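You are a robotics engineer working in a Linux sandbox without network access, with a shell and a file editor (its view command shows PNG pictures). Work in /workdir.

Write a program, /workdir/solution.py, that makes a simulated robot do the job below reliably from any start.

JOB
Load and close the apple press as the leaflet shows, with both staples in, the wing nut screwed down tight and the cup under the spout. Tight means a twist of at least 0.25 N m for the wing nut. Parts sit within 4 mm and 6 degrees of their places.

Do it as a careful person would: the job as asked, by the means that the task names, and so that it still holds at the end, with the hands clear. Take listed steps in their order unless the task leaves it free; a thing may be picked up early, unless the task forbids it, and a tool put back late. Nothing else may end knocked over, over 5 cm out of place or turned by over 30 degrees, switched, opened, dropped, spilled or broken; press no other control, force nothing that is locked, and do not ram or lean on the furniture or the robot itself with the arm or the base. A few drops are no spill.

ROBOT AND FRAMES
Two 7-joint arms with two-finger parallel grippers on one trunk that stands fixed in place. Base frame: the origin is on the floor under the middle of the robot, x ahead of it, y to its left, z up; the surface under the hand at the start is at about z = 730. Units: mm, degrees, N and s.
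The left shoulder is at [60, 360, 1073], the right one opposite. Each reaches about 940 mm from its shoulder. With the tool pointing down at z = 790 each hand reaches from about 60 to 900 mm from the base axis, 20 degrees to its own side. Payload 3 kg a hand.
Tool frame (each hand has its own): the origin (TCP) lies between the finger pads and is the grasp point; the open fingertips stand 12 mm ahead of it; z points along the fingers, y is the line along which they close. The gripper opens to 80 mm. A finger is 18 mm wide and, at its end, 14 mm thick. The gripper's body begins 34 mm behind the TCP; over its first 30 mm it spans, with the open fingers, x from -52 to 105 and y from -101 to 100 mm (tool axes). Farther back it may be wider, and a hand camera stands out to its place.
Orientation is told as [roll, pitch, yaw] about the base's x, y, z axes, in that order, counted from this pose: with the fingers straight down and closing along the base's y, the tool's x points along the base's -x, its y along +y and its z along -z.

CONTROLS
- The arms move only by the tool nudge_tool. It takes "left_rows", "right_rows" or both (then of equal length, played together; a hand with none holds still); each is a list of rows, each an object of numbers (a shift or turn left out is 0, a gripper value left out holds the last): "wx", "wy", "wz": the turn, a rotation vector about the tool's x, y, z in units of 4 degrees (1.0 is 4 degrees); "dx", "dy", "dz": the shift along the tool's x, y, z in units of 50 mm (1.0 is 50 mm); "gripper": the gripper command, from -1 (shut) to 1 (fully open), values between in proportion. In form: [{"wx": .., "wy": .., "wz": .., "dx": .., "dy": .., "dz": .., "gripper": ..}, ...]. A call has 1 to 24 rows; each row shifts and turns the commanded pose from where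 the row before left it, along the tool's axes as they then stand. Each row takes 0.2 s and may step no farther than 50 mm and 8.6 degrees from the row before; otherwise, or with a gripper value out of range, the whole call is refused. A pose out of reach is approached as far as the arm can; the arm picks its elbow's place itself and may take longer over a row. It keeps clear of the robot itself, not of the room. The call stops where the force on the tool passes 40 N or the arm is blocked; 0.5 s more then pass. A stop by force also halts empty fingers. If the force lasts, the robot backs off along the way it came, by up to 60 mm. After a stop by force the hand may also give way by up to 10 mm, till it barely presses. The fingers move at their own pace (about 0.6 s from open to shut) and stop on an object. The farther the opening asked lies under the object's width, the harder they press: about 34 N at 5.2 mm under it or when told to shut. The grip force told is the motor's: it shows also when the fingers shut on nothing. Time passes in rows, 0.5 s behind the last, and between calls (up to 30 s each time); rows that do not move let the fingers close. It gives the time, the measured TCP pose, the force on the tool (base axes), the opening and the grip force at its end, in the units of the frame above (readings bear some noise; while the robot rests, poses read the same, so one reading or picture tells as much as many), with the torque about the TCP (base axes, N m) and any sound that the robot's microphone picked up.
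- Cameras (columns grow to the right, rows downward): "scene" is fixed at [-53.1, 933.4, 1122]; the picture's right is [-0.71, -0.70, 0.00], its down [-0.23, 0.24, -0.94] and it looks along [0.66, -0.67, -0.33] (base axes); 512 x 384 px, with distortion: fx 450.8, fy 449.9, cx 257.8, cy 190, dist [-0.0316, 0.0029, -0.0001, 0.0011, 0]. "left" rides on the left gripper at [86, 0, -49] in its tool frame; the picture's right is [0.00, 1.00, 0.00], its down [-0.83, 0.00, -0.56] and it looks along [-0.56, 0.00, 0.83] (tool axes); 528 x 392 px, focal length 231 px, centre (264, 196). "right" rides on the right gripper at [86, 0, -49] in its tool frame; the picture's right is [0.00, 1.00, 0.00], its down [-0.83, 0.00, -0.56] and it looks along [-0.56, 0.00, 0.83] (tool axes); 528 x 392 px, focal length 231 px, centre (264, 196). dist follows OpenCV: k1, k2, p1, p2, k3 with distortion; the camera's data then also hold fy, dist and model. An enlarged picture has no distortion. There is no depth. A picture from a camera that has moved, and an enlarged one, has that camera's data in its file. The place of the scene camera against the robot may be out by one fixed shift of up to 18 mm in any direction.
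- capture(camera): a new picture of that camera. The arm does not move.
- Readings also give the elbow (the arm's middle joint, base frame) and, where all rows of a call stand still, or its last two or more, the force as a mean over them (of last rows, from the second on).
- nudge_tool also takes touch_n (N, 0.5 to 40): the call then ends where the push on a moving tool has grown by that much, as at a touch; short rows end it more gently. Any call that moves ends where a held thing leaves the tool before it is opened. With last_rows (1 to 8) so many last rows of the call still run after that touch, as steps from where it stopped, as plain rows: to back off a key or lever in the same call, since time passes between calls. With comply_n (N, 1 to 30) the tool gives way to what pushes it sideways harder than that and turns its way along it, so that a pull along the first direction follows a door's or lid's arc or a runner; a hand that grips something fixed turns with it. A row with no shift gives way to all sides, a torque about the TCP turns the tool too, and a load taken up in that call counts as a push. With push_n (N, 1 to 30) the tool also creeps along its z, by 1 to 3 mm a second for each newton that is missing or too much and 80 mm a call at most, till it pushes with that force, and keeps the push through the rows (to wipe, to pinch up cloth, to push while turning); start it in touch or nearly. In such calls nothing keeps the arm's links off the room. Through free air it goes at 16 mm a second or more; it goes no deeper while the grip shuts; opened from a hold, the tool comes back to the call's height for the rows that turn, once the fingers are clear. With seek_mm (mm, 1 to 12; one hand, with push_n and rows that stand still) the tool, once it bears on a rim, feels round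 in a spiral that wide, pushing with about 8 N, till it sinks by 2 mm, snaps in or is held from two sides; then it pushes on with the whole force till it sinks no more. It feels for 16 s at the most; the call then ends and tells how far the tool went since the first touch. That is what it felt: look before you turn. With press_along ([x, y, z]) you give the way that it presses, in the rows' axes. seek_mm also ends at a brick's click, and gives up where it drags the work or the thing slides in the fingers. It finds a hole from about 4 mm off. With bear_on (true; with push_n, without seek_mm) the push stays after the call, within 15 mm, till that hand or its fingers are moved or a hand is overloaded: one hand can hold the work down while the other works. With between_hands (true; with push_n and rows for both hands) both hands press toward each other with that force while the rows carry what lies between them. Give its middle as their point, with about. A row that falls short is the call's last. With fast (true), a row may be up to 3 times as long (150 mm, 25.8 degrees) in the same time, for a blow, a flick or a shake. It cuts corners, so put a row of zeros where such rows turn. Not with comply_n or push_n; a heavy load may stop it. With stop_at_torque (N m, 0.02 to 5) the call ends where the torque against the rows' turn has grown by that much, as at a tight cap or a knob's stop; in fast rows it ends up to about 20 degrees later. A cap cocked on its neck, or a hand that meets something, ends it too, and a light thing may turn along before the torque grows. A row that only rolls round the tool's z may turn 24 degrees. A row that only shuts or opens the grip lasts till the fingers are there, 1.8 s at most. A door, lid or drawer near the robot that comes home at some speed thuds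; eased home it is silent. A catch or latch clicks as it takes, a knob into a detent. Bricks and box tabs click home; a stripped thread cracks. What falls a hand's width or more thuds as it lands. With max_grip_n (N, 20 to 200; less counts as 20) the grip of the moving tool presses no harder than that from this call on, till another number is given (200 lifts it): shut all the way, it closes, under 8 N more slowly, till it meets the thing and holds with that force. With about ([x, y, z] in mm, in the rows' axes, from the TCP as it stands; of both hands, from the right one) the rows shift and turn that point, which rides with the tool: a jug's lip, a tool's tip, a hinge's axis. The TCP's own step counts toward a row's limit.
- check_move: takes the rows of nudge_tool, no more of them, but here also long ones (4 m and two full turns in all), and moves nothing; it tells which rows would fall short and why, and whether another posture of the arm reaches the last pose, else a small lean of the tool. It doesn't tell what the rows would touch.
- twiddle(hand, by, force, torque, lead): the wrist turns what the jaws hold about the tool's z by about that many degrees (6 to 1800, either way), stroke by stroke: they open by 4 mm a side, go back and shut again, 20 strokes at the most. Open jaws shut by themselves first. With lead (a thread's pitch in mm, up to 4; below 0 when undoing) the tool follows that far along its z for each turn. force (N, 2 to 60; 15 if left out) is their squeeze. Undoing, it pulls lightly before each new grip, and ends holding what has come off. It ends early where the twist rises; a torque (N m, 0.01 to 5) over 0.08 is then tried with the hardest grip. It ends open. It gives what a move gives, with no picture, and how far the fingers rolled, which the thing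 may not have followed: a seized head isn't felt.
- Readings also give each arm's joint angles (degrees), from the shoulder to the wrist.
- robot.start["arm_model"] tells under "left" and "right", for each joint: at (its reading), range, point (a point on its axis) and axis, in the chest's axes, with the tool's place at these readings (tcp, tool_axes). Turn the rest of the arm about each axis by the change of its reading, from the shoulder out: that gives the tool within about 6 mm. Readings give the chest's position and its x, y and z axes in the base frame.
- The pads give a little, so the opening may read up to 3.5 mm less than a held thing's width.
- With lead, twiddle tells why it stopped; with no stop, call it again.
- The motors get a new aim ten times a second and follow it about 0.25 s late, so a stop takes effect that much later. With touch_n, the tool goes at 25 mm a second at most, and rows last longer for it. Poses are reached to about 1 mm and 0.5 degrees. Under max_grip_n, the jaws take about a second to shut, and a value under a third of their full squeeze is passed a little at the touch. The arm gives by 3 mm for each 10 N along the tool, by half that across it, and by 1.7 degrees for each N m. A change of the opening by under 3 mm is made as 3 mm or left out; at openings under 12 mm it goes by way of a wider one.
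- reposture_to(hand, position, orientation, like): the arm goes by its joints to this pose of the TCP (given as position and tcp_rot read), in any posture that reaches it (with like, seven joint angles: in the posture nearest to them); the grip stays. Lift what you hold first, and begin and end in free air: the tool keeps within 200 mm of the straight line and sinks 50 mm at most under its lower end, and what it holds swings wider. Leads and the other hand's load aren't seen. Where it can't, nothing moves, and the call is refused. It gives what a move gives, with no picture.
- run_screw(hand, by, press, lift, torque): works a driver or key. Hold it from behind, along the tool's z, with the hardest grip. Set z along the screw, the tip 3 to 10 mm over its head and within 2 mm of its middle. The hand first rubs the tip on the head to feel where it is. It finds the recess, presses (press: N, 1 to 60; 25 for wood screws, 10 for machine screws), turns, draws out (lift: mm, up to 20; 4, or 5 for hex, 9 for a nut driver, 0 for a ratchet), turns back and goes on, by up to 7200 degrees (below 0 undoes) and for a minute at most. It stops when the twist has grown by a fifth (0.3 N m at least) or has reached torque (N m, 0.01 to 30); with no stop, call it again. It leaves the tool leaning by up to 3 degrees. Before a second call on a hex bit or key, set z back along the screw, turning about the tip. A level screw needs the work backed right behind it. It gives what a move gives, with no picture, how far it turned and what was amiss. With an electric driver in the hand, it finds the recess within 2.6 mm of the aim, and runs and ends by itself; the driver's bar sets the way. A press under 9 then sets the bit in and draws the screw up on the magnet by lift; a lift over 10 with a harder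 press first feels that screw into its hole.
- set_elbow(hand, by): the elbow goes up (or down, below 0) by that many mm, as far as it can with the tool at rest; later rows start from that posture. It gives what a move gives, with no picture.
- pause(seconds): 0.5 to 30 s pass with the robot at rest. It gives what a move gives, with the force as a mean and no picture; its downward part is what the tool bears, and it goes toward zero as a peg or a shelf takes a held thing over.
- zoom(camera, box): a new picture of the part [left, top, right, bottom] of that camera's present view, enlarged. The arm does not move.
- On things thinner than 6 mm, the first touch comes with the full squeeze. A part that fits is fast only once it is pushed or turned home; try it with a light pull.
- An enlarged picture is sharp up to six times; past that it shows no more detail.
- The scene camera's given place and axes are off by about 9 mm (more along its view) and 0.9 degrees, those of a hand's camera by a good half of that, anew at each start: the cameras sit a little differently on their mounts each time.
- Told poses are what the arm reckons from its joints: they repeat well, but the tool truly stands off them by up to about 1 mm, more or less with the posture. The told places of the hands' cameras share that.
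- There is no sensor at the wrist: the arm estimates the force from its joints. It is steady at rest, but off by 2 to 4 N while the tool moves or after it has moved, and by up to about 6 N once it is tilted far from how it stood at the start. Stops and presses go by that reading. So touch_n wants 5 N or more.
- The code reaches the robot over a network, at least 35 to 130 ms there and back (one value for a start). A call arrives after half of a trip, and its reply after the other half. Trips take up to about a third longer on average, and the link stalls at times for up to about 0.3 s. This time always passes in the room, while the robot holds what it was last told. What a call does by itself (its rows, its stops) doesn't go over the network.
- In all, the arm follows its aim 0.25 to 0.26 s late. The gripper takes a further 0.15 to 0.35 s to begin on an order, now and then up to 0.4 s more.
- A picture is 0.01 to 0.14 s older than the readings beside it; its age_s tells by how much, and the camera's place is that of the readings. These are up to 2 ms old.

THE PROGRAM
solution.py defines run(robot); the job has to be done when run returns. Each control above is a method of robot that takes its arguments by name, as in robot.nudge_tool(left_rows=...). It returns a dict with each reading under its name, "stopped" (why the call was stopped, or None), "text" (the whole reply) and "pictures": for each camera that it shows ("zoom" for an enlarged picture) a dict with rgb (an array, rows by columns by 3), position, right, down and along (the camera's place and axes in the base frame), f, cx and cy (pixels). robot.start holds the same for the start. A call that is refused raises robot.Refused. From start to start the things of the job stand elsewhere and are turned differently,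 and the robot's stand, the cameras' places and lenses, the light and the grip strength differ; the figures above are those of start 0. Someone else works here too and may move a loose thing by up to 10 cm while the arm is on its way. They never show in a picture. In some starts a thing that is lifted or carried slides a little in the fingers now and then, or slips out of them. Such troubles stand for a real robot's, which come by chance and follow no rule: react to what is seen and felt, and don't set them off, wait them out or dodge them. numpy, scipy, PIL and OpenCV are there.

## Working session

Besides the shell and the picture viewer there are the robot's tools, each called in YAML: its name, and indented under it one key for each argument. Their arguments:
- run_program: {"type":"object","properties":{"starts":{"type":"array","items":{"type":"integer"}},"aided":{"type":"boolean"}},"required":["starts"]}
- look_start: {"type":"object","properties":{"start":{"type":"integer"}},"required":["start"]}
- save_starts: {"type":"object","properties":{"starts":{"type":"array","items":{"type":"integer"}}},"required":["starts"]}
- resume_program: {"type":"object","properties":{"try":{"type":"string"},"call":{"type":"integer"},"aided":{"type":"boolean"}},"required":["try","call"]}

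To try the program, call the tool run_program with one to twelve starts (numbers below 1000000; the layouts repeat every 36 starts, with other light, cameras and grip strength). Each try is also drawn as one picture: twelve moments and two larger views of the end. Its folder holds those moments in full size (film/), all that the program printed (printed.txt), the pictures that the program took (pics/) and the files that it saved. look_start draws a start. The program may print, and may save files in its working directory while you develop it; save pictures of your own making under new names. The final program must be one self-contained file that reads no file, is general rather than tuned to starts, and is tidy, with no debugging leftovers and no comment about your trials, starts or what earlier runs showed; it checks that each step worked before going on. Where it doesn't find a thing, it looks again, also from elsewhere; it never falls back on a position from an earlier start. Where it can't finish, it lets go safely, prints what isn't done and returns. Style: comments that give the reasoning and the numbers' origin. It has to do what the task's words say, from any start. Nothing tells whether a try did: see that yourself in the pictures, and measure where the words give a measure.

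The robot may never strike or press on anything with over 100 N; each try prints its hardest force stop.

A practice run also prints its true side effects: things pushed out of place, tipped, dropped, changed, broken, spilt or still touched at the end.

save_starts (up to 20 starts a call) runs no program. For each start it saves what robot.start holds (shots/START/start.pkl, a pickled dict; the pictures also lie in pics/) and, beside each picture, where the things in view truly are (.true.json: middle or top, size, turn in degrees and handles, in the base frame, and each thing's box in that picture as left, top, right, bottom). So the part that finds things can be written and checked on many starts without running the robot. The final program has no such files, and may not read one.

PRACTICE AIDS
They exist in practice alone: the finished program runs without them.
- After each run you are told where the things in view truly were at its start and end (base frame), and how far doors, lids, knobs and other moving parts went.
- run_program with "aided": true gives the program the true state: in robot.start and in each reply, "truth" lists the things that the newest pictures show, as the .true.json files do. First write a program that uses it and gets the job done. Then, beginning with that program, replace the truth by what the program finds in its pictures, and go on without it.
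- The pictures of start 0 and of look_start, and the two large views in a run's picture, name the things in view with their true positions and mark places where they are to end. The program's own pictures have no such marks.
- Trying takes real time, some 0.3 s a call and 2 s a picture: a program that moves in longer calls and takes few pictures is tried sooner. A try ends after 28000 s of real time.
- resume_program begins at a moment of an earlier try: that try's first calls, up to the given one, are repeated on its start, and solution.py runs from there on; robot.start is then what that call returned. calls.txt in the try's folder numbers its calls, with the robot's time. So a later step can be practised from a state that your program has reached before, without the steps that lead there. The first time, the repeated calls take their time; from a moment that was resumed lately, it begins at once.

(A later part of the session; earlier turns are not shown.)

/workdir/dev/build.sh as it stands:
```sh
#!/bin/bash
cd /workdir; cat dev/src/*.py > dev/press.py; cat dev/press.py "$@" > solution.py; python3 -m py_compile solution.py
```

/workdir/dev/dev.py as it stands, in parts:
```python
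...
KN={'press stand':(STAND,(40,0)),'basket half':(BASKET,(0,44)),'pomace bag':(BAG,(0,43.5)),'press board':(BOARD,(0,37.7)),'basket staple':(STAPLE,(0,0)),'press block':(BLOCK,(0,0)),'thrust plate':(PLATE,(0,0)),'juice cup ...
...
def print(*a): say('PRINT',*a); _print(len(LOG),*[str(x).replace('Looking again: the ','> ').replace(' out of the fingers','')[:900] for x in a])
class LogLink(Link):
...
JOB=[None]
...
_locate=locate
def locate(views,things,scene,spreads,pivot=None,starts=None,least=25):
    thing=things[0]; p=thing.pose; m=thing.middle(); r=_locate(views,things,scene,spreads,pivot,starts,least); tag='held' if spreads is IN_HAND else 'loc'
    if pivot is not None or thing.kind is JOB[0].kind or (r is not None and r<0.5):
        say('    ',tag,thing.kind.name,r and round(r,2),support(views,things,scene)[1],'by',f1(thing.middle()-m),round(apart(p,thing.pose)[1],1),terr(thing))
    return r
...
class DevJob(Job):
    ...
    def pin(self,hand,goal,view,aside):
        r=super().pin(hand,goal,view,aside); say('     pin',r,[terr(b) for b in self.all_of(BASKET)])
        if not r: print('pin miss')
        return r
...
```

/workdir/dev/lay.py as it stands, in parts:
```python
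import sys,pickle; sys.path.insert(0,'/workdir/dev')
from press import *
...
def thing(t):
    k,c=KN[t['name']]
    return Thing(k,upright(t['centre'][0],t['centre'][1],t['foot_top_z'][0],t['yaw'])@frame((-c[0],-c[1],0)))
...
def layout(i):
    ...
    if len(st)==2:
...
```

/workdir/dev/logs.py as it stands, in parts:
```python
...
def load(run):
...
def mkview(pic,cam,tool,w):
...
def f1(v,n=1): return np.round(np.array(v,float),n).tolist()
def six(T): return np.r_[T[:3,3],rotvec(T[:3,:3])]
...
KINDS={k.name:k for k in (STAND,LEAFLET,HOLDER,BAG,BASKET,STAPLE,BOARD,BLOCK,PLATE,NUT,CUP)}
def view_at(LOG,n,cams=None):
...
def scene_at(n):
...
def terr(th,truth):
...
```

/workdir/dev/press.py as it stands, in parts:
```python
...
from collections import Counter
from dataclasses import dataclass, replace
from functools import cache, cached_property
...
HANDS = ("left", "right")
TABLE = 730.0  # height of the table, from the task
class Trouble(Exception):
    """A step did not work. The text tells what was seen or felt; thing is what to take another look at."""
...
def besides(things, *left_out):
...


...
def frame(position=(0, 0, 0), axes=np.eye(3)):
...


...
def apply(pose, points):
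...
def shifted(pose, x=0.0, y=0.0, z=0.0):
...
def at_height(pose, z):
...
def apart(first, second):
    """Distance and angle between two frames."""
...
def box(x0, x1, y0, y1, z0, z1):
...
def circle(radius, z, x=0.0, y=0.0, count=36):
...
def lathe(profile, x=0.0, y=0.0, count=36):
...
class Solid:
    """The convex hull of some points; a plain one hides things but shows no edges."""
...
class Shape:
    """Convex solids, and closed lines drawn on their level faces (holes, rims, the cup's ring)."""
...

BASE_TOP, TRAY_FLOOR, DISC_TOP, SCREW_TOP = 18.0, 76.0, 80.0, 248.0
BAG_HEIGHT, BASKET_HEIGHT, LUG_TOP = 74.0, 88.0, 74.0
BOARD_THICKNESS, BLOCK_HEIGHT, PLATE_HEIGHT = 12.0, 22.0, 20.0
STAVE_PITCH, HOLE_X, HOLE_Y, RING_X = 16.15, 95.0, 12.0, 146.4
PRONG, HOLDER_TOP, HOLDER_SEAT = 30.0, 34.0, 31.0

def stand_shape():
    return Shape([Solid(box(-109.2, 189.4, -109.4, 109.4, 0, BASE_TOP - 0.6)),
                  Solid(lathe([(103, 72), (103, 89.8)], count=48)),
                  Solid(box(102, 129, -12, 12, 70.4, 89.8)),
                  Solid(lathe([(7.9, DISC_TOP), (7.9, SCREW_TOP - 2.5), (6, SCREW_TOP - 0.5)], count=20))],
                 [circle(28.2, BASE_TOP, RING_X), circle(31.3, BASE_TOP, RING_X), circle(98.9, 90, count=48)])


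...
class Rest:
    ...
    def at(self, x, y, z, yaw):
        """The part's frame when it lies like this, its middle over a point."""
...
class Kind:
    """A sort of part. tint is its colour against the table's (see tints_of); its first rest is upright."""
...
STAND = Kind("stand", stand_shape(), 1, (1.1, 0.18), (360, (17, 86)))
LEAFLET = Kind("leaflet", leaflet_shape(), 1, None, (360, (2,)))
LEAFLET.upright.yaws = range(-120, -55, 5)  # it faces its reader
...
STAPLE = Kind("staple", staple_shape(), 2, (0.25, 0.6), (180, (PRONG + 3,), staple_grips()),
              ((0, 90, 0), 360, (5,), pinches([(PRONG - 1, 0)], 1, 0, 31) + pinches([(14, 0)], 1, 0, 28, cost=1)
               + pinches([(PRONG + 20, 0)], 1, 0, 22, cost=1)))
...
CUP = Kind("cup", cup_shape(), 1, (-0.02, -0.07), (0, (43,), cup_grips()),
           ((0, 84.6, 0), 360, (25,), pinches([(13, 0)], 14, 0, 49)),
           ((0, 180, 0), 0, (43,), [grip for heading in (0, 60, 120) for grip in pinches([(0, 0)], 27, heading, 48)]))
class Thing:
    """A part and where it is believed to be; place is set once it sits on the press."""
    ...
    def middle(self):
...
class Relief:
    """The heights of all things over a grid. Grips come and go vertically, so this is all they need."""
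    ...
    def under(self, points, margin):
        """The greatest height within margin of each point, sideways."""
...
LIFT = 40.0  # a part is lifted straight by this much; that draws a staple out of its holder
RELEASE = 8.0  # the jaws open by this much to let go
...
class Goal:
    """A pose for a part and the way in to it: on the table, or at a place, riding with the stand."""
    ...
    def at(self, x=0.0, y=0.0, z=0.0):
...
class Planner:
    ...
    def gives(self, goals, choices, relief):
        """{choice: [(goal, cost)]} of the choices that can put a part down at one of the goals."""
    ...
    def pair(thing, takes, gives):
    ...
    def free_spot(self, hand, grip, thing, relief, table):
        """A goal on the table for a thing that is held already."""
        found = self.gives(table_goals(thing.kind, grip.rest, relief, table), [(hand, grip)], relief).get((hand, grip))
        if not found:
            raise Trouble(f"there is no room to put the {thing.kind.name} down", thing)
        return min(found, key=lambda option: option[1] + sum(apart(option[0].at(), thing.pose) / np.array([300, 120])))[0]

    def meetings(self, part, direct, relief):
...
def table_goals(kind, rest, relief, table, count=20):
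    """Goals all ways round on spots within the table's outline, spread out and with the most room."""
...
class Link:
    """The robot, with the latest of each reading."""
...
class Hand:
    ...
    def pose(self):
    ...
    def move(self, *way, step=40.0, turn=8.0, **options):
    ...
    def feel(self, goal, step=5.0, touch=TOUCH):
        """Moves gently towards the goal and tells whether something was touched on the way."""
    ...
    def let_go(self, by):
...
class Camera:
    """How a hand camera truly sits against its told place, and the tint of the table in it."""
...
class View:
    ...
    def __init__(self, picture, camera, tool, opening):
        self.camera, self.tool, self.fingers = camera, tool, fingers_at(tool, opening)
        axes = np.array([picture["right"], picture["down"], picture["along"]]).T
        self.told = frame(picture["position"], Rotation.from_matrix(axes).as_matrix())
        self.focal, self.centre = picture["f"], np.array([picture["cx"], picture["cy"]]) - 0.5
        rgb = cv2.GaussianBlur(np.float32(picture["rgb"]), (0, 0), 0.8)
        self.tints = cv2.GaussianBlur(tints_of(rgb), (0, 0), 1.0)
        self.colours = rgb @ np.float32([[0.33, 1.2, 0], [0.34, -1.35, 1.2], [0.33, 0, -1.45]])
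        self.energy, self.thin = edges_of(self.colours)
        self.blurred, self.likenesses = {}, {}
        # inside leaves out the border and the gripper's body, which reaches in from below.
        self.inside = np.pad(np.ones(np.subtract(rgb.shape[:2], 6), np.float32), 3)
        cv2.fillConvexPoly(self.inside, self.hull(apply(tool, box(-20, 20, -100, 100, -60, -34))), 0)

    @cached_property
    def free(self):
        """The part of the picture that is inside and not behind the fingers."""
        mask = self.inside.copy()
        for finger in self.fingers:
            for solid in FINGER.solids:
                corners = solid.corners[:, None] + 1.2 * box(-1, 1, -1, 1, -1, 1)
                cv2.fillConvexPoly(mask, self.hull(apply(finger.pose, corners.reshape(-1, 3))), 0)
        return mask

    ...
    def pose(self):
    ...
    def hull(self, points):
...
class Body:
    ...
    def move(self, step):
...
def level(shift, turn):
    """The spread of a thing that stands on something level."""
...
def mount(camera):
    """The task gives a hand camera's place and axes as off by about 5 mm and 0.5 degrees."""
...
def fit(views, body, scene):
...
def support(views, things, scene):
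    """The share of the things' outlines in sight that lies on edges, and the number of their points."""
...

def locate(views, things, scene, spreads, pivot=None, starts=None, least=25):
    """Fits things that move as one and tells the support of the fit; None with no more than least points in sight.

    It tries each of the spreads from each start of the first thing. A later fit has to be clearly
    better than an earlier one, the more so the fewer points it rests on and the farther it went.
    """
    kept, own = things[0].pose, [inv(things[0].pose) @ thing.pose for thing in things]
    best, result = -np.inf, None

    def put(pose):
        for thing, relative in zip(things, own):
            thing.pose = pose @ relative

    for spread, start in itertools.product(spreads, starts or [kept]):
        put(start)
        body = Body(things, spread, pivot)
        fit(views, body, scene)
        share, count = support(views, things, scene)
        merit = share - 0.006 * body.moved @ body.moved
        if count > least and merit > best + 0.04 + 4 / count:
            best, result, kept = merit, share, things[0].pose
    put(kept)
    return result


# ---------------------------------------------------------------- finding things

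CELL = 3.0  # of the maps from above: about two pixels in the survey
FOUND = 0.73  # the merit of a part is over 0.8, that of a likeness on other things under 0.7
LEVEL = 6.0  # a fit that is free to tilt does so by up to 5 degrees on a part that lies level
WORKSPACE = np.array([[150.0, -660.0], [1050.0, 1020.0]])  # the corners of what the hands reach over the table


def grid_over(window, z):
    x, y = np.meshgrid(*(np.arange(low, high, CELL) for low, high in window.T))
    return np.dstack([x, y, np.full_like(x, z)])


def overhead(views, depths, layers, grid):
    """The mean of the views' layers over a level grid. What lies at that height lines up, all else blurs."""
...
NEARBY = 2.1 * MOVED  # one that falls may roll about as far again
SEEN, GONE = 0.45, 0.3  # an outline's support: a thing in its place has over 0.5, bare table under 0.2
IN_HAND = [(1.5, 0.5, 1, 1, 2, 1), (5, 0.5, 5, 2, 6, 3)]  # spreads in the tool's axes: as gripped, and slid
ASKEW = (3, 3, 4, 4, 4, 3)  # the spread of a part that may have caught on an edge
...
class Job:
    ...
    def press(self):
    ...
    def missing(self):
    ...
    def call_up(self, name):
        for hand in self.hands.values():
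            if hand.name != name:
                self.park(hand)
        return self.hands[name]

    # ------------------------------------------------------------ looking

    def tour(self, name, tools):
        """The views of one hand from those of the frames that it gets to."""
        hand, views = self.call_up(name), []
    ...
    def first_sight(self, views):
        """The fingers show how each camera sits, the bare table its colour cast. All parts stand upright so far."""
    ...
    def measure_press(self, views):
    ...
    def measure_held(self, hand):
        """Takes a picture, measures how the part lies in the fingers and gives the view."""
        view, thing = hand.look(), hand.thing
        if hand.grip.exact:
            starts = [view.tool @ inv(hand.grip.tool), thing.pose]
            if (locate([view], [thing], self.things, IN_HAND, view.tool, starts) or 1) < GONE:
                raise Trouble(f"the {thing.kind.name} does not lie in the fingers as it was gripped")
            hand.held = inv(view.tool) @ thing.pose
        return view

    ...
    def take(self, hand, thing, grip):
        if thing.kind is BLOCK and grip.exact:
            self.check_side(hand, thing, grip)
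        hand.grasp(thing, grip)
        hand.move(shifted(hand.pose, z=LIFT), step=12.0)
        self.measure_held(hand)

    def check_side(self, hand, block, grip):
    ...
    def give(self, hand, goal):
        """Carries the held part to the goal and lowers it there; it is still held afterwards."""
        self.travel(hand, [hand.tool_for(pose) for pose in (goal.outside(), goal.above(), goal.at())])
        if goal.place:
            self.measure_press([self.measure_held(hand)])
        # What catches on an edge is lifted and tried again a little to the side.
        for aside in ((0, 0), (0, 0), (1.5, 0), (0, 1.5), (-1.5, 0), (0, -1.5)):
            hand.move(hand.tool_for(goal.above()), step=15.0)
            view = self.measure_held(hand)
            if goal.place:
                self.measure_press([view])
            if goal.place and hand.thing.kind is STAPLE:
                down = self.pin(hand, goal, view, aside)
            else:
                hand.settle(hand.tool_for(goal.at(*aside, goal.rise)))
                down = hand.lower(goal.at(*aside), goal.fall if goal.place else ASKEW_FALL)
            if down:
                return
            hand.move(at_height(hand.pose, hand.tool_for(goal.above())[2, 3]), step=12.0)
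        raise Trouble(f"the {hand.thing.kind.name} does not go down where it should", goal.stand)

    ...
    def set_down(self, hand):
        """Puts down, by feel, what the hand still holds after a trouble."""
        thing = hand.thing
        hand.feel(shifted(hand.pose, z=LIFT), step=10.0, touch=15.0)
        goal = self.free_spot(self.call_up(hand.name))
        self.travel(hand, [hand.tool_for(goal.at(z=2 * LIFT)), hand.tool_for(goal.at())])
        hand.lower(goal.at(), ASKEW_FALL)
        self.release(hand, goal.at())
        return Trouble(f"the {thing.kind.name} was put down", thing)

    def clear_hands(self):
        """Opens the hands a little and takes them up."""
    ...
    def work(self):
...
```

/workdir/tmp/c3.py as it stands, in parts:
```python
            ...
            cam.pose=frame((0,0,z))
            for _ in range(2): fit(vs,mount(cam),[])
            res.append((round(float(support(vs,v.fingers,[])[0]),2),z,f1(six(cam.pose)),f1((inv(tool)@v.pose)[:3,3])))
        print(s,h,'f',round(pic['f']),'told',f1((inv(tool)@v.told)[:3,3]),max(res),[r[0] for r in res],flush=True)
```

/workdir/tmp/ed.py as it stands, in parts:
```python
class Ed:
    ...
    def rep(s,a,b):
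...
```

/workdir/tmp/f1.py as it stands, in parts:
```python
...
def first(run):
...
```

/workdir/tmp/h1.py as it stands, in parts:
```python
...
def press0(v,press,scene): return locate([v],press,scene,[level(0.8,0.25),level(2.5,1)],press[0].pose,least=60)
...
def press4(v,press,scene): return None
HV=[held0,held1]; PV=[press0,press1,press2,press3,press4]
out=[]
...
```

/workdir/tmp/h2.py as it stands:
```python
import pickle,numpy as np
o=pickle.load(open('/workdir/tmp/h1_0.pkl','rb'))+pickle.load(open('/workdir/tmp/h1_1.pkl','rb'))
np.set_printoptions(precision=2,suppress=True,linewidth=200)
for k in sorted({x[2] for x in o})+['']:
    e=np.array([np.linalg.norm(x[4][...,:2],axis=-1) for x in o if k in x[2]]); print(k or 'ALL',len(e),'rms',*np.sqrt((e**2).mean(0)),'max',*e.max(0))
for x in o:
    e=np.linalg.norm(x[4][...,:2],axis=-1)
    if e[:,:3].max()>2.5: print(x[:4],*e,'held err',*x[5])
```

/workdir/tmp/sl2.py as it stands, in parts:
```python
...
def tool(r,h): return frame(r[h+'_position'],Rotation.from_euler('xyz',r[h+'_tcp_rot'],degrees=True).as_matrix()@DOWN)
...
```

```bash
cd /workdir; export OMP_NUM_THREADS=1 OPENBLAS_NUM_THREADS=1; cp -r dev/src dev/src_v3; cat > tmp/h6.py <<'E'
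import sys; sys.path.insert(0,'/workdir/dev')
from logs import *
seqs=[s for s in pickle.load(open('/workdir/tmp/seqs.pkl','rb')) if s['kind']=='cup']
def mk(n,r):
    pic=dict(r['pictures'][n[1]]); pic['rgb']=cv2.imdecode(pic['rgb'],1); cam=Camera(); cam.pose,cam.tint=n[4],n[5]
    v=mkview(pic,cam,n[2],n[3]); v.truth=r['truth']; return v
def shape(ri,ro,z,x,top=17.4,xm=189.4,plain=False,low=0):
    return Shape([Solid(box(-109.2, xm, -109.4, 109.4, low, top),plain),
                  Solid(lathe([(103, 72), (103, 89.8)], count=48),plain),
                  Solid(box(102, 129, -12, 12, 70.4, 89.8),plain),
                  Solid(lathe([(7.9, DISC_TOP), (7.9, SCREW_TOP - 2.5), (6, SCREW_TOP - 0.5)], count=20))],
                 [circle(ri, z, x), circle(ro, z, x), circle(98.9, 90, count=48)])
V={'old':shape(28.2,31.3,18,146.4),'new':shape(28.7,31.3,18.4,146),'new190':shape(28.7,31.3,18.4,146,xm=190),'new190low':shape(28.7,31.3,18.4,146,xm=190,low=.6),'ringonly':shape(28.7,31.3,18.4,146,plain=True),'none':None}
data=[]
for s in seqs:
    vs=[mk(*x) for x in s['looks']]; sc=scene_at(s['looks'][0][0]); t=[x for x in sc if x.kind is CUP][0]; nom=held=inv(vs[0].tool)@t.pose
    for v in vs:
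        t.pose=v.tool@held; locate([v],[t],sc,IN_HAND,v.tool,[v.tool@nom,t.pose]); held=inv(v.tool)@t.pose
    tr=vs[2].truth; true=apply(inv([thing(x) for x in tr if x['name']=='press stand'][0].pose),[x for x in tr if x['name']=='juice cup'][0]['centre'])
    data.append((s,vs,held,true))
for name,sh in V.items():
    E=[]
    for s,vs,held,true in data:
        sc=scene_at(s['looks'][0][0]); t=[x for x in sc if x.kind is CUP][0]; press=[x for x in sc if x.kind is STAND]+[x for x in sc if x.place]
        for v in vs[1:]:
            t.pose=v.tool@held
            if sh: STAND.shape=sh; locate([v],press,sc,[level(0.8,0.25),level(2.5,1)],press[0].pose,least=60)
        E.append((apply(inv(press[0].pose),t.middle())-true)[:2])
    E=np.array(E); print(name,'mean',f1(E.mean(0)),'rms',np.sqrt((E**2).sum(1).mean()).round(2),'x',f1(E[:,0]),'y',f1(E[:,1]))
E
python3 tmp/h6.py
```

```text
old mean [1.7, 0.3] rms 2.22 x [3.5, 0.3, 1.8, 1.4, 1.7, 2.0, 3.5, 0.0, 1.0, 1.6] y [-0.7, 1.0, 2.0, -0.4, 1.2, -0.2, 0.9, -1.3, 0.2, 0.4]
new mean [1.5, 0.2] rms 2.07 x [3.5, 0.2, 1.4, 1.4, 1.6, 2.0, 3.5, 0.4, 0.2, 1.2] y [-0.7, 0.6, 1.8, -0.1, 0.9, -0.2, 0.8, -1.2, 0.1, 0.3]
new190 mean [1.3, 0.1] rms 1.84 x [4.1, 0.9, 1.2, 0.4, 1.1, 1.5, 0.9, 0.8, 0.2, 1.8] y [-0.6, -0.0, 1.7, -0.5, 1.0, -0.3, 0.7, -1.1, 0.1, 0.2]
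new190low mean [1.9, 0.1] rms 2.37 x [3.6, 0.6, 1.2, 0.4, 2.0, 1.5, 3.5, 0.7, 3.6, 1.8] y [-0.6, 0.2, 1.7, -0.5, 0.8, -0.3, 0.7, -1.2, -0.3, 0.2]
ringonly mean [0.7, 0.2] rms 1.2 x [1.0, -0.4, 1.0, 0.6, 1.0, 1.4, 0.7, 0.7, 0.1, 0.7] y [-0.8, 0.8, 1.8, -0.4, 1.1, -0.4, 0.6, -1.0, 0.2, 0.4]
none mean [0.3, 0.1] rms 1.51 x [0.8, -2.3, 0.6, 1.5, -1.0, 0.0, 1.4, 0.3, -0.3, 2.0] y [0.1, -0.4, 1.2, 0.0, 0.3, 0.8, 0.8, -1.5, 0.9, -1.0]
```

```bash
cd /workdir; export OMP_NUM_THREADS=1 OPENBLAS_NUM_THREADS=1; python3 tmp/h3.py 025_start82:527 025_start94:433
```

```text
(no output)
```

View /workdir/tmp/a.png

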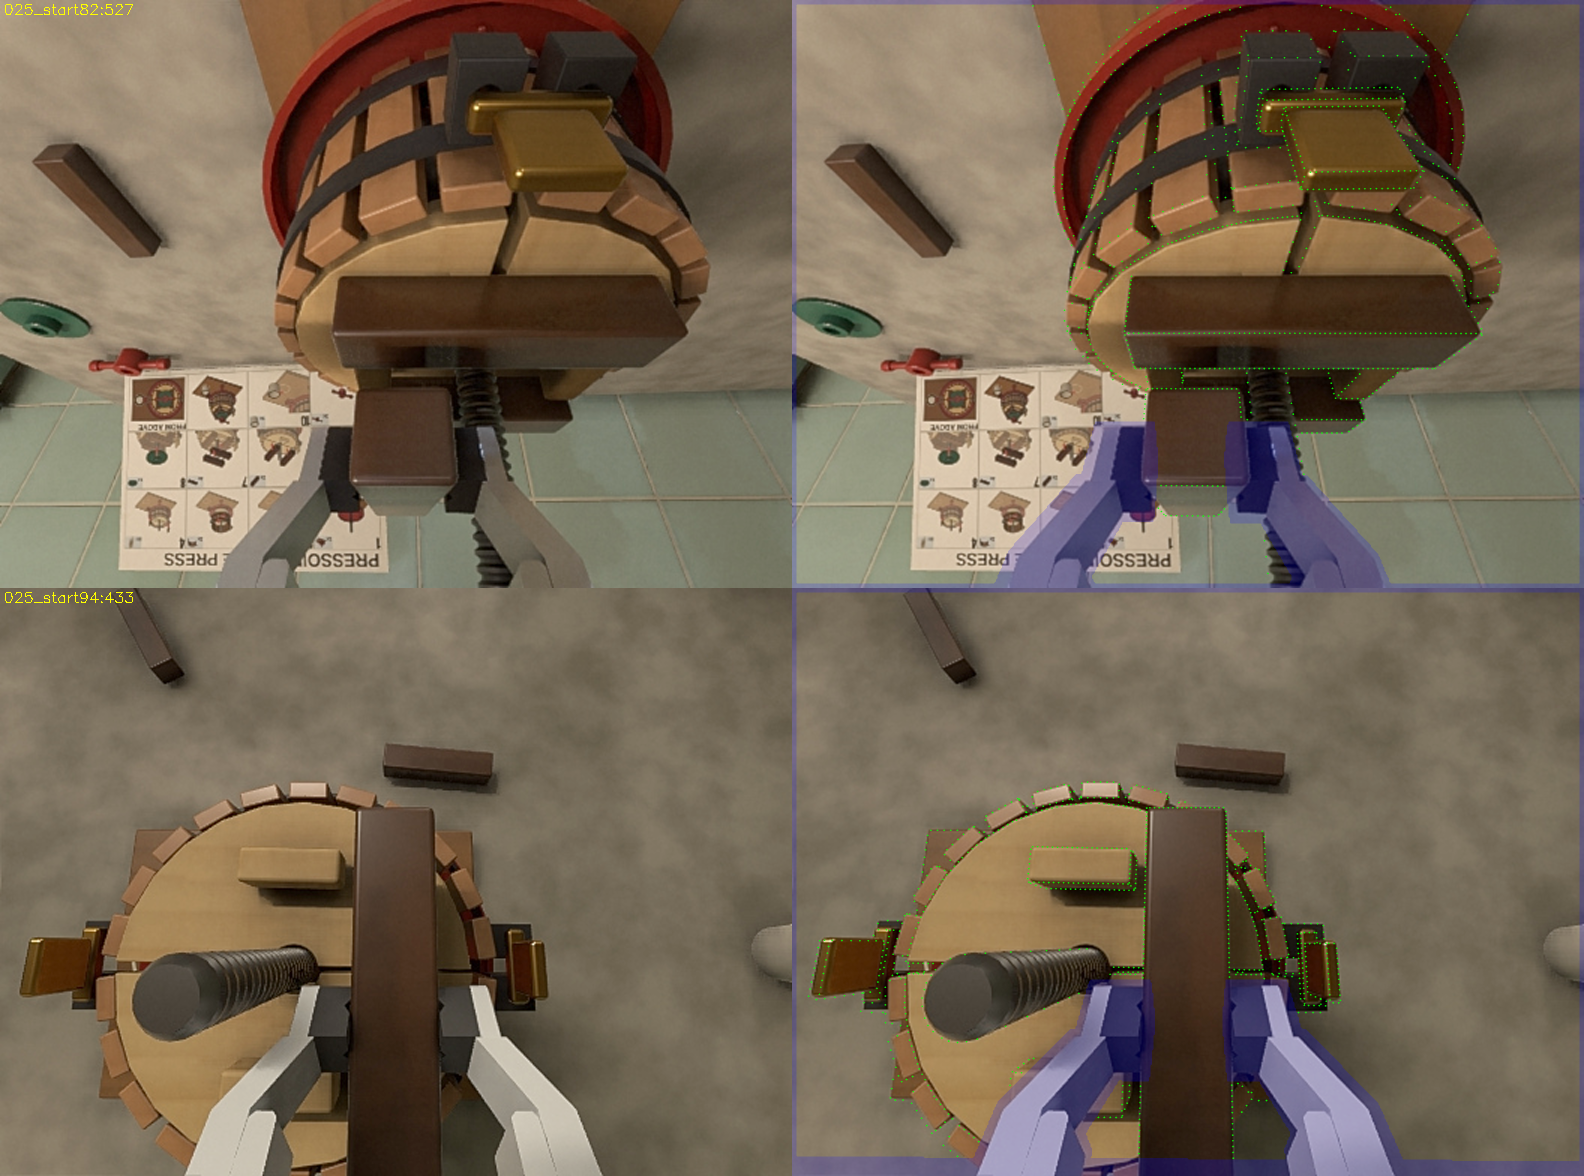

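```bash
cd /workdir; export OMP_NUM_THREADS=1 OPENBLAS_NUM_THREADS=1; cat > tmp/h7.py <<'E'
import sys; sys.path.insert(0,'/workdir/dev')
from logs import *
seqs=pickle.load(open('/workdir/tmp/seqs.pkl','rb')); n=0
for s in seqs:
    kind=KINDS[s['kind']]; P=[];T=[]
    for note,r in s['looks']:
        c=[t for t in r['truth'] if t['name'] in KN and KN[t['name']][0] is kind]
        if not c: break
        t=min(c,key=lambda t:norm(t['centre']-note[2][:3,3])); P.append(apply(inv(note[2]),t['centre'])); T.append(t['tilt'])
    else:
        n+=1; d=np.diff(P,axis=0)
        if norm(d,axis=1).max()>2.2 or max(T)>2: print(s['run'],s['looks'][0][0][0],s['kind'],s['lean'],f1(d),T)
print(n)
E
python3 tmp/h7.py
```

```text
022_start102 147 basket half 45.0 [[0.3, -2.3, 0.5], [-0.3, 0.2, 0.2]] [0, 1, 0]
022_start96 298 bag -15.0 [[0.1, 1.0, 2.0], [0.6, -0.1, 0.6]] [0, 3, 1]
022_start96 325 basket half 52.0 [[-3.2, -0.2, -0.1], [0.8, -0.2, -0.2]] [0, 3, 0]
025_start107 236 basket half 45.0 [[-0.5, 1.7, 1.4], [0.2, 0.2, -0.3]] [0, 0, 0]
025_start73 512 block 20.0 [[-0.8, 0.6, -0.1], [0.5, -0.1, 0.8]] [0, 2, 3]
025_start94 364 board 0.0 [[1.1, 2.5, 0.7], [-0.0, 0.2, 0.1]] [0, 0, 1]
154
```

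```bash
cd /workdir; export OMP_NUM_THREADS=1 OPENBLAS_NUM_THREADS=1; python3 - <<'E'
s=open('tmp/h1.py').read()
s=s.replace("HV=[held0,held1]; PV=[press0,press1,press2,press3,press4]",'''import inspect,press as PM
src=inspect.getsource(locate).replace('least=25','least=25,margin=0.04').replace('best + 0.04','best + margin'); exec(src,PM.__dict__); locate=PM.locate
def held2(v,t,scene,nom,k): return locate([v],[t],scene,IN_HAND,v.tool,[t.pose,v.tool@nom] if k else [v.tool@nom,t.pose],margin=.18)
def held3(v,t,scene,nom,k): return locate([v],[t],scene,[(0.6,0.5,0.5,0.5,0.8,0.5)]*(k>0)+IN_HAND[k>0:],v.tool,[t.pose,v.tool@nom] if k else [v.tool@nom,t.pose],margin=.18)
def held4(v,t,scene,nom,k): return locate([v],[t],scene,[(0.8,0.5,0.6,0.6,1,0.6),IN_HAND[1]],v.tool,[t.pose,v.tool@nom] if k else [v.tool@nom,t.pose],margin=.18)
def held5(v,t,scene,nom,k): return locate([v],[t],scene,[(0.8,0.5,0.6,0.6,1,0.6),IN_HAND[1]],v.tool,[v.tool@nom,t.pose],margin=.18)
HV=[held0,held2,held3,held4,held5]; PV=[press0]''')
open('tmp/h1.py','w').write(s)
E
sed -i 's/e\[:,:3\].max()>2.5/e.max()>2.8/; s/,.held err.,\*x\[5\])/)/' tmp/h2.py; (python3 tmp/h1.py 0 & python3 tmp/h1.py 1; wait); python3 tmp/h2.py
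```

```text
bag 21 rms [1.54] [1.58] [1.51] [1.48] [1.39] max [2.44] [2.7] [2.59] [2.49] [2.16]
basket half 21 rms [1.24] [1.23] [1.25] [1.23] [1.37] max [3.6] [3.59] [3.62] [3.62] [3.65]
block 42 rms [1.44] [1.18] [1.12] [1.13] [1.31] max [3.93] [2.77] [2.93] [3.] [3.97]
board 20 rms [1.26] [1.24] [1.21] [1.21] [1.21] max [2.17] [2.19] [2.16] [2.19] [2.15]
cup 10 rms [2.22] [2.37] [2.59] [2.16] [2.12] max [3.58] [3.58] [5.1] [3.63] [3.68]
staple 20 rms [1.23] [1.21] [1.16] [1.14] [1.18] max [2.79] [2.77] [2.8] [2.73] [2.76]
thrust plate 10 rms [1.24] [1.25] [1.26] [1.26] [1.23] max [2.18] [2.19] [2.21] [2.21] [2.13]
wing nut 10 rms [1.85] [2.18] [1.79] [1.53] [1.23] max [2.84] [3.93] [2.82] [2.7] [2.03]
ALL 154 rms [1.46] [1.45] [1.41] [1.33] [1.36] max [3.93] [3.93] [5.1] [3.63] [3.97]
('022_start102', 678, 'cup', -28.0) [3.56] [3.58] [5.1] [3.44] [3.56]
('022_start96', 741, 'block', -20.0) [3.28] [2.77] [2.93] [3.] [3.52]
('025_start107', 764, 'cup', -28.0) [3.58] [3.49] [3.64] [3.63] [3.68]
('025_start82', 527, 'block', -20.0) [3.93] [1.03] [0.59] [0.43] [3.97]
('025_start94', 433, 'block', 45.0) [2.92] [0.59] [0.64] [0.62] [0.65]
('022_start96', 904, 'wing nut', 0.0) [2.59] [2.95] [2.48] [1.78] [1.28]
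('022_start97', 713, 'cup', -21.0) [2.69] [3.19] [3.21] [3.19] [2.83]
('024_start105', 267, 'basket half', 45.0) [3.6] [3.59] [3.62] [3.62] [3.65]
('024_start96', 758, 'wing nut', 0.0) [2.84] [3.93] [2.82] [2.7] [1.84]
('025_start82', 860, 'cup', -28.0) [1.01] [2.94] [1.16] [1.16] [1.23]
```

```bash
cd /workdir; cat tmp/ed.py; cat > tmp/e1.py <<'E'
import sys; sys.path.insert(0,'/workdir/tmp')
from ed import Ed
p=Ed('20')
p.rep("BASE_TOP, TRAY_FLOOR, DISC_TOP, SCREW_TOP = 18.0, 76.0, 80.0, 248.0","BASE_TOP, SPOUT_FOOT, TRAY_FLOOR, DISC_TOP, SCREW_TOP = 18.0, 70.4, 76.0, 80.0, 248.0")
p.rep("16.15, 95.0, 12.0, 146.4","16.15, 95.0, 12.0, 146.0")
p.rep('''def stand_shape():
    return Shape([Solid(box(-109.2, 189.4, -109.4, 109.4, 0, BASE_TOP - 0.6)),
                  Solid(lathe([(103, 72), (103, 89.8)], count=48)),
                  Solid(box(102, 129, -12, 12, 70.4, 89.8)),
                  Solid(lathe([(7.9, DISC_TOP), (7.9, SCREW_TOP - 2.5), (6, SCREW_TOP - 0.5)], count=20))],
                 [circle(28.2, BASE_TOP, RING_X), circle(31.3, BASE_TOP, RING_X), circle(98.9, 90, count=48)])
''','''def stand_shape(plain=False):
    return Shape([Solid(box(-109.2, 189.4, -109.4, 109.4, 0, BASE_TOP - 0.6), plain),
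                  Solid(lathe([(103, 72), (103, 89.8)], count=48), plain),
                  Solid(box(102, 129, -12, 12, SPOUT_FOOT, 89.8), plain),
                  Solid(lathe([(7.9, DISC_TOP), (7.9, SCREW_TOP - 2.5), (6, SCREW_TOP - 0.5)], count=20))],
                 [circle(radius, BASE_TOP + 0.4, RING_X) for radius in (28.7, 31.3)] + [circle(98.9, 90, count=48)])
''')
p.rep('''LEAFLET = Kind("leaflet"''','''RING = Kind("ring", stand_shape(plain=True), 1, None, (360, ()))  # the stand, seen by the mark for the cup
LEAFLET = Kind("leaflet"''')
v=Ed('50')
v.rep('''        # inside leaves out the border and the gripper's body, which reaches in from below.
        self.inside = np.pad(np.ones(np.subtract(rgb.shape[:2], 6), np.float32), 3)
        cv2.fillConvexPoly(self.inside, self.hull(apply(tool, box(-20, 20, -100, 100, -60, -34))), 0)
''','''        self.inside = np.pad(np.ones(np.subtract(rgb.shape[:2], 6), np.float32), 3)  # all but the border
''')
v.rep('''        """The part of the picture that is inside and not behind the fingers."""
        mask = self.inside.copy()
''','''        """The part of the picture that is inside, and not behind the gripper's body or its fingers."""
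        mask = self.inside.copy()
        cv2.fillConvexPoly(mask, self.hull(apply(self.tool, box(-20, 20, -100, 100, -60, -34))), 0)
''')
v.rep("starts=None, least=25):","starts=None, least=25, margin=0.04):")
v.rep('''A later fit has to be clearly
    better than an earlier one, the more so the fewer points it rests on and the farther it went.''','''A later fit has to be better
    than an earlier one by the margin, and by more the fewer points it rests on and the farther it went.''')
v.rep("best + 0.04 + 4 / count","best + margin + 4 / count")
v.rep('''    put(kept)
    return result
''','''    put(kept)
    return result


def calibrate(views, camera):
    """Finds how a camera sits from the fingers in its views.

    A fit pulls in from some 6 mm across the view and 14 mm along it. The starts cover
    four times the error that the task gives, which is greatest along the view.
    """
    fits = []
    for start in itertools.product((-4, 4), (-8, 0, 8), (-24, -8, 8, 24)):
        camera.pose = frame(start)
        for _ in range(2):
            fit(views, mount(camera), [])
        fits.append((sum(support([view], view.fingers, [])[0] for view in views), camera.pose))
    camera.pose = max(fits, key=lambda pair: pair[0])[1]
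''')
j=Ed('60')
j.rep('''            for _ in range(2):
                fit(own, mount(hand.camera), [])
''','''            calibrate(own, hand.camera)
''')
j.rep("IN_HAND = [(1.5, 0.5, 1, 1, 2, 1), (5, 0.5, 5, 2, 6, 3)]","IN_HAND = [(0.8, 0.5, 0.6, 0.6, 1, 0.6), (5, 0.5, 5, 2, 6, 3)]")
j.rep('''            starts = [view.tool @ inv(hand.grip.tool), thing.pose]
            if (locate([view], [thing], self.things, IN_HAND, view.tool, starts) or 1) < GONE:
''','''            # Along the line of sight a fit can wander, so it takes a much better one to show a slide.
            starts = [thing.pose, view.tool @ inv(hand.grip.tool)]
            if (locate([view], [thing], self.things, IN_HAND, view.tool, starts, margin=0.18) or 1) < HELD:
''')
j.rep('''SEEN, GONE = 0.45, 0.3  # an''','''SEEN, HELD, GONE = 0.45, 0.4, 0.3  # an''')
j.rep('''        hand.move(shifted(hand.pose, z=LIFT), step=12.0)
        self.measure_held(hand)
''','''        hand.move(*self.way_up(hand), step=12.0)
        self.measure_held(hand)

    def way_up(self, hand):
        """Frames that lift the held part. One that is under the tray or its spout is drawn out first."""
        points, stand = apply(hand.thing.pose, hand.thing.kind.points), Relief([self.stand])
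        low, outwards = points[points[:, 2] < TABLE + SPOUT_FOOT], (points.mean(0) - self.stand.pose[:3, 3]) * [1, 1, 0]
        out = np.zeros(3)
        while (stand.under(low + out, 6) > TABLE + SPOUT_FOOT).any():
            out += 4 * outwards / norm(outwards)
        return [shifted(hand.pose, *out + [0, 0, z]) for z in ((2, LIFT) if out.any() else (LIFT,))]
''')
j.rep('''            view = self.measure_held(hand)
            if goal.place:
                self.measure_press([view])
            if goal.place and hand.thing.kind is STAPLE:
                down = self.pin(hand, goal, view, aside)
''','''            view = self.measure_held(hand)
            if goal.place:
                self.measure_press([view])
            if goal.place and hand.thing.kind is CUP:
                # From so low down the rounded edges of the base mislead by up to 3 mm; the ring does not.
                goal.stand = Thing(RING, self.stand.pose)
                locate([view], [goal.stand], besides(self.things, self.stand), [level(2, 0)])
            if goal.place and hand.thing.kind is STAPLE:
                down = self.pin(hand, goal, view, aside)
''')
j.rep('''does not go down where it should", goal.stand)''','''does not go down where it should", goal.place and self.stand)''')
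j.rep('''        hand.feel(shifted(hand.pose, z=LIFT), step=10.0, touch=15.0)
        goal =''','''        for pose in self.way_up(hand):
            hand.feel(pose, step=10.0, touch=15.0)
        goal =''')
j.rep('''        for hand in self.hands.values():
            if hand.thing:
                self.set_down(hand)
        self.clear_hands()
        for''','''        for hand in self.hands.values():
            with suppress(Trouble):
                if hand.thing:
                    self.set_down(hand)
            if hand.thing:  # there is no way to a free spot, so it goes onto whatever is below
                hand.feel(at_height(hand.pose, TABLE))
                hand.let_go(RELEASE)
        self.clear_hands()
        for''')
g=Ed('10'); g.rep("from dataclasses","from contextlib import suppress\nfrom dataclasses")
q=Ed('30')
q.rep('''        """A goal on the table for a thing that is held already."""
        found = self.gives(table_goals(thing.kind, grip.rest, relief, table), [(hand, grip)], relief).get((hand, grip))
        if not found:
            raise Trouble(f"there is no room to put the {thing.kind.name} down", thing)
        return min(found, key=lambda option: option[1] + sum(apart(option[0].at(), thing.pose) / np.array([300, 120])))[0]
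''','''        """A goal on the table for a thing that is held already; a little above it if the hand does not get so low."""
        goals = table_goals(thing.kind, grip.rest, relief, table)
        for height in (0, 10, 20, 30):
            for found in self.gives([Goal(goal.at(z=height)) for goal in goals], [(hand, grip)], relief).values():
                return min(found, key=lambda pair: pair[1] + np.dot(apart(pair[0].at(), thing.pose), [1 / 300, 1 / 120]))[0]
        raise Trouble(f"there is no room to put the {thing.kind.name} down", thing)
''')
E
python3 tmp/e1.py; sed -i 's/def locate(views,things,scene,spreads,pivot=None,starts=None,least=25):/def locate(views,things,scene,spreads,pivot=None,starts=None,least=25,margin=0.04):/; s/r=_locate(views,things,scene,spreads,pivot,starts,least)/r=_locate(views,things,scene,spreads,pivot,starts,least,margin)/; s/if pivot is not None or thing.kind is JOB\[0\].kind/if pivot is not None or thing.kind in (RING,JOB[0].kind)/' dev/dev.py; ./dev/build.sh dev/dev.py; git diff --stat 2>/dev/null; diff -r dev/src dev/src_v3 | grep -c '^<'
```

```text
class Ed:
    def __init__(s,n):
        import glob; s.p=glob.glob(f'/workdir/dev/src/{n}*.py')[0] if n[0].isdigit() else n; s.s=open(s.p).read()
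    def rep(s,a,b):
        assert s.s.count(a)==1,(s.s.count(a),a); s.s=s.s.replace(a,b); s.save(); return s
    def cut(s,a,b,new):
        i=s.s.index(a); j=s.s.index(b,i) if b else len(s.s); s.s=s.s[:i]+new+s.s[j:]; s.save(); return s
    def save(s): open(s.p,'w').write(s.s)
66
```

```bash
cd /workdir; export OMP_NUM_THREADS=1 OPENBLAS_NUM_THREADS=1; cat > tmp/c4.py <<'E'
"first sight offline on logged runs"
import sys,time; sys.path.insert(0,'/workdir/dev')
from logs import *
class R: pass
for run in sys.argv[1:]:
    LOG,NOTES,model,MARKS=load(run); r=R(); r.start=dict(layout(3)[1]); r.start['arm_model']=model
    job=Job(Link(r)); cams={h:job.hands[h].camera for h in HANDS}
    vs=[view_at(LOG,n,cams) for n in NOTES[:10]]; t=time.time()
    job.first_sight(vs); tr=[x for v in vs for x in v.truth]
    e=[(x.kind.name[:5],round(norm(terr(x,tr)[0]),1)) for x in job.things if terr(x,tr)]
    print(run,round(time.time()-t),'s',[k.name for k in job.missing()],[f1(six(c.pose)) for c in cams.values()],'worst',max(e,key=lambda x:x[1]),flush=True)
E
(python3 tmp/c4.py 025_start101 025_start82 025_start107 > tmp/o1.txt 2>&1 & python3 tmp/c4.py 025_start73 025_start94 025_start106 > tmp/o2.txt 2>&1; wait); cat tmp/o1.txt tmp/o2.txt
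python3 - <<'E'
s=open('tmp/h1.py').read()
a=s.index("import inspect"); b=s.index("out=[]")
s=s[:a]+'''def held6(v,t,scene,nom,k): return locate([v],[t],scene,IN_HAND,v.tool,[t.pose,v.tool@nom],margin=.18)
def pressr(v,press,scene):
    press0(v,press,scene)
    if kind is CUP and v is vs[2]:
        ring=Thing(RING,press[0].pose); locate([v],[ring],besides(scene,press[0]),[level(2,0)]); press[0].pose=ring.pose
HV=[held6]; PV=[press0,pressr]
'''+s[b:]
open('tmp/h1.py','w').write(s)
E
(python3 tmp/h1.py 0 & python3 tmp/h1.py 1; wait); python3 tmp/h2.py
```

```text
025_start101 27 s [] [[1.8, 2.9, 22.3, 0.1, -0.1, 0.2], [2.1, -3.1, 6.0, -0.1, 0.1, 0.3]] worst ('bag', np.float64(3.1))
025_start82 27 s [] [[-1.4, -6.9, -8.8, 0.3, -0.4, -0.1], [-2.8, -4.4, 4.7, -0.8, -0.2, 0.0]] worst ('bag', np.float64(2.8))
025_start107 27 s [] [[1.5, 2.5, -7.0, 0.7, 0.5, 0.0], [5.0, -1.1, -3.4, 0.0, -0.9, 0.0]] worst ('bag', np.float64(1.6))
025_start73 28 s [] [[2.3, -0.2, -6.8, -0.2, -0.4, -0.0], [-0.4, -1.6, -1.6, 0.1, -0.2, -0.1]] worst ('leafl', np.float64(7.6))
025_start94 28 s [] [[0.9, 1.8, -6.8, -0.0, -0.1, -0.1], [0.0, 1.0, -7.8, -0.2, -0.4, 0.3]] worst ('bag', np.float64(1.8))
025_start106 27 s [] [[-3.2, -3.7, -3.8, 0.6, 0.1, -0.1], [-0.2, 5.7, 2.1, 0.4, 0.1, 0.2]] worst ('wing ', np.float64(2.3))
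bag 21 rms [1.48 1.48] max [2.53 2.53]
basket half 21 rms [1.29 1.29] max [3.63 3.63]
block 42 rms [1.14 1.14] max [3.01 3.01]
board 20 rms [1.22 1.22] max [2.18 2.18]
cup 10 rms [2.02 1.19] max [3.61 2.55]
staple 20 rms [1.15 1.15] max [2.72 2.72]
thrust plate 10 rms [1.25 1.25] max [2.21 2.21]
wing nut 10 rms [1.53 1.53] max [2.7 2.7]
ALL 154 rms [1.33 1.26] max [3.63 3.63]
('022_start102', 678, 'cup', -28.0) [3.47 1.23]
('022_start96', 741, 'block', -20.0) [3.01 3.01]
('025_start107', 764, 'cup', -28.0) [3.61 0.93]
('024_start105', 267, 'basket half', 45.0) [3.63 3.63]
('024_start96', 234, 'basket half', 45.0) [3.22 3.22]
```

```bash
cd /workdir
cat > dev/sv.py <<'E'
def run(robot):
    JOB[0]=job=DevJob(LogLink(robot)); job.load=lambda:None
    try:
        job.work()
        tr=[t for c in LOG if c[0]=='capture' for t in c[2].get('truth',[])]; job.hands['left'].link.truth=tr
        e=[(round(float(norm(eval(terr(t).split(']')[0][4:]+']'))),1),t.kind.name) for t in job.things if terr(t)]
        print('missing',[k.name for k in job.missing()],'worst',sorted(e)[-2:])
    except Exception: print(traceback.format_exc()[-900:])
    finally:
        open('dev.txt','w').write('\n'.join(LINES)+'\n'); pickle.dump((LOG,NOTES,robot.start['arm_model'],MARKS),open('log.pkl','wb'))
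E
./dev/build.sh dev/dev.py dev/sv.py
```

```text
(no output)
```

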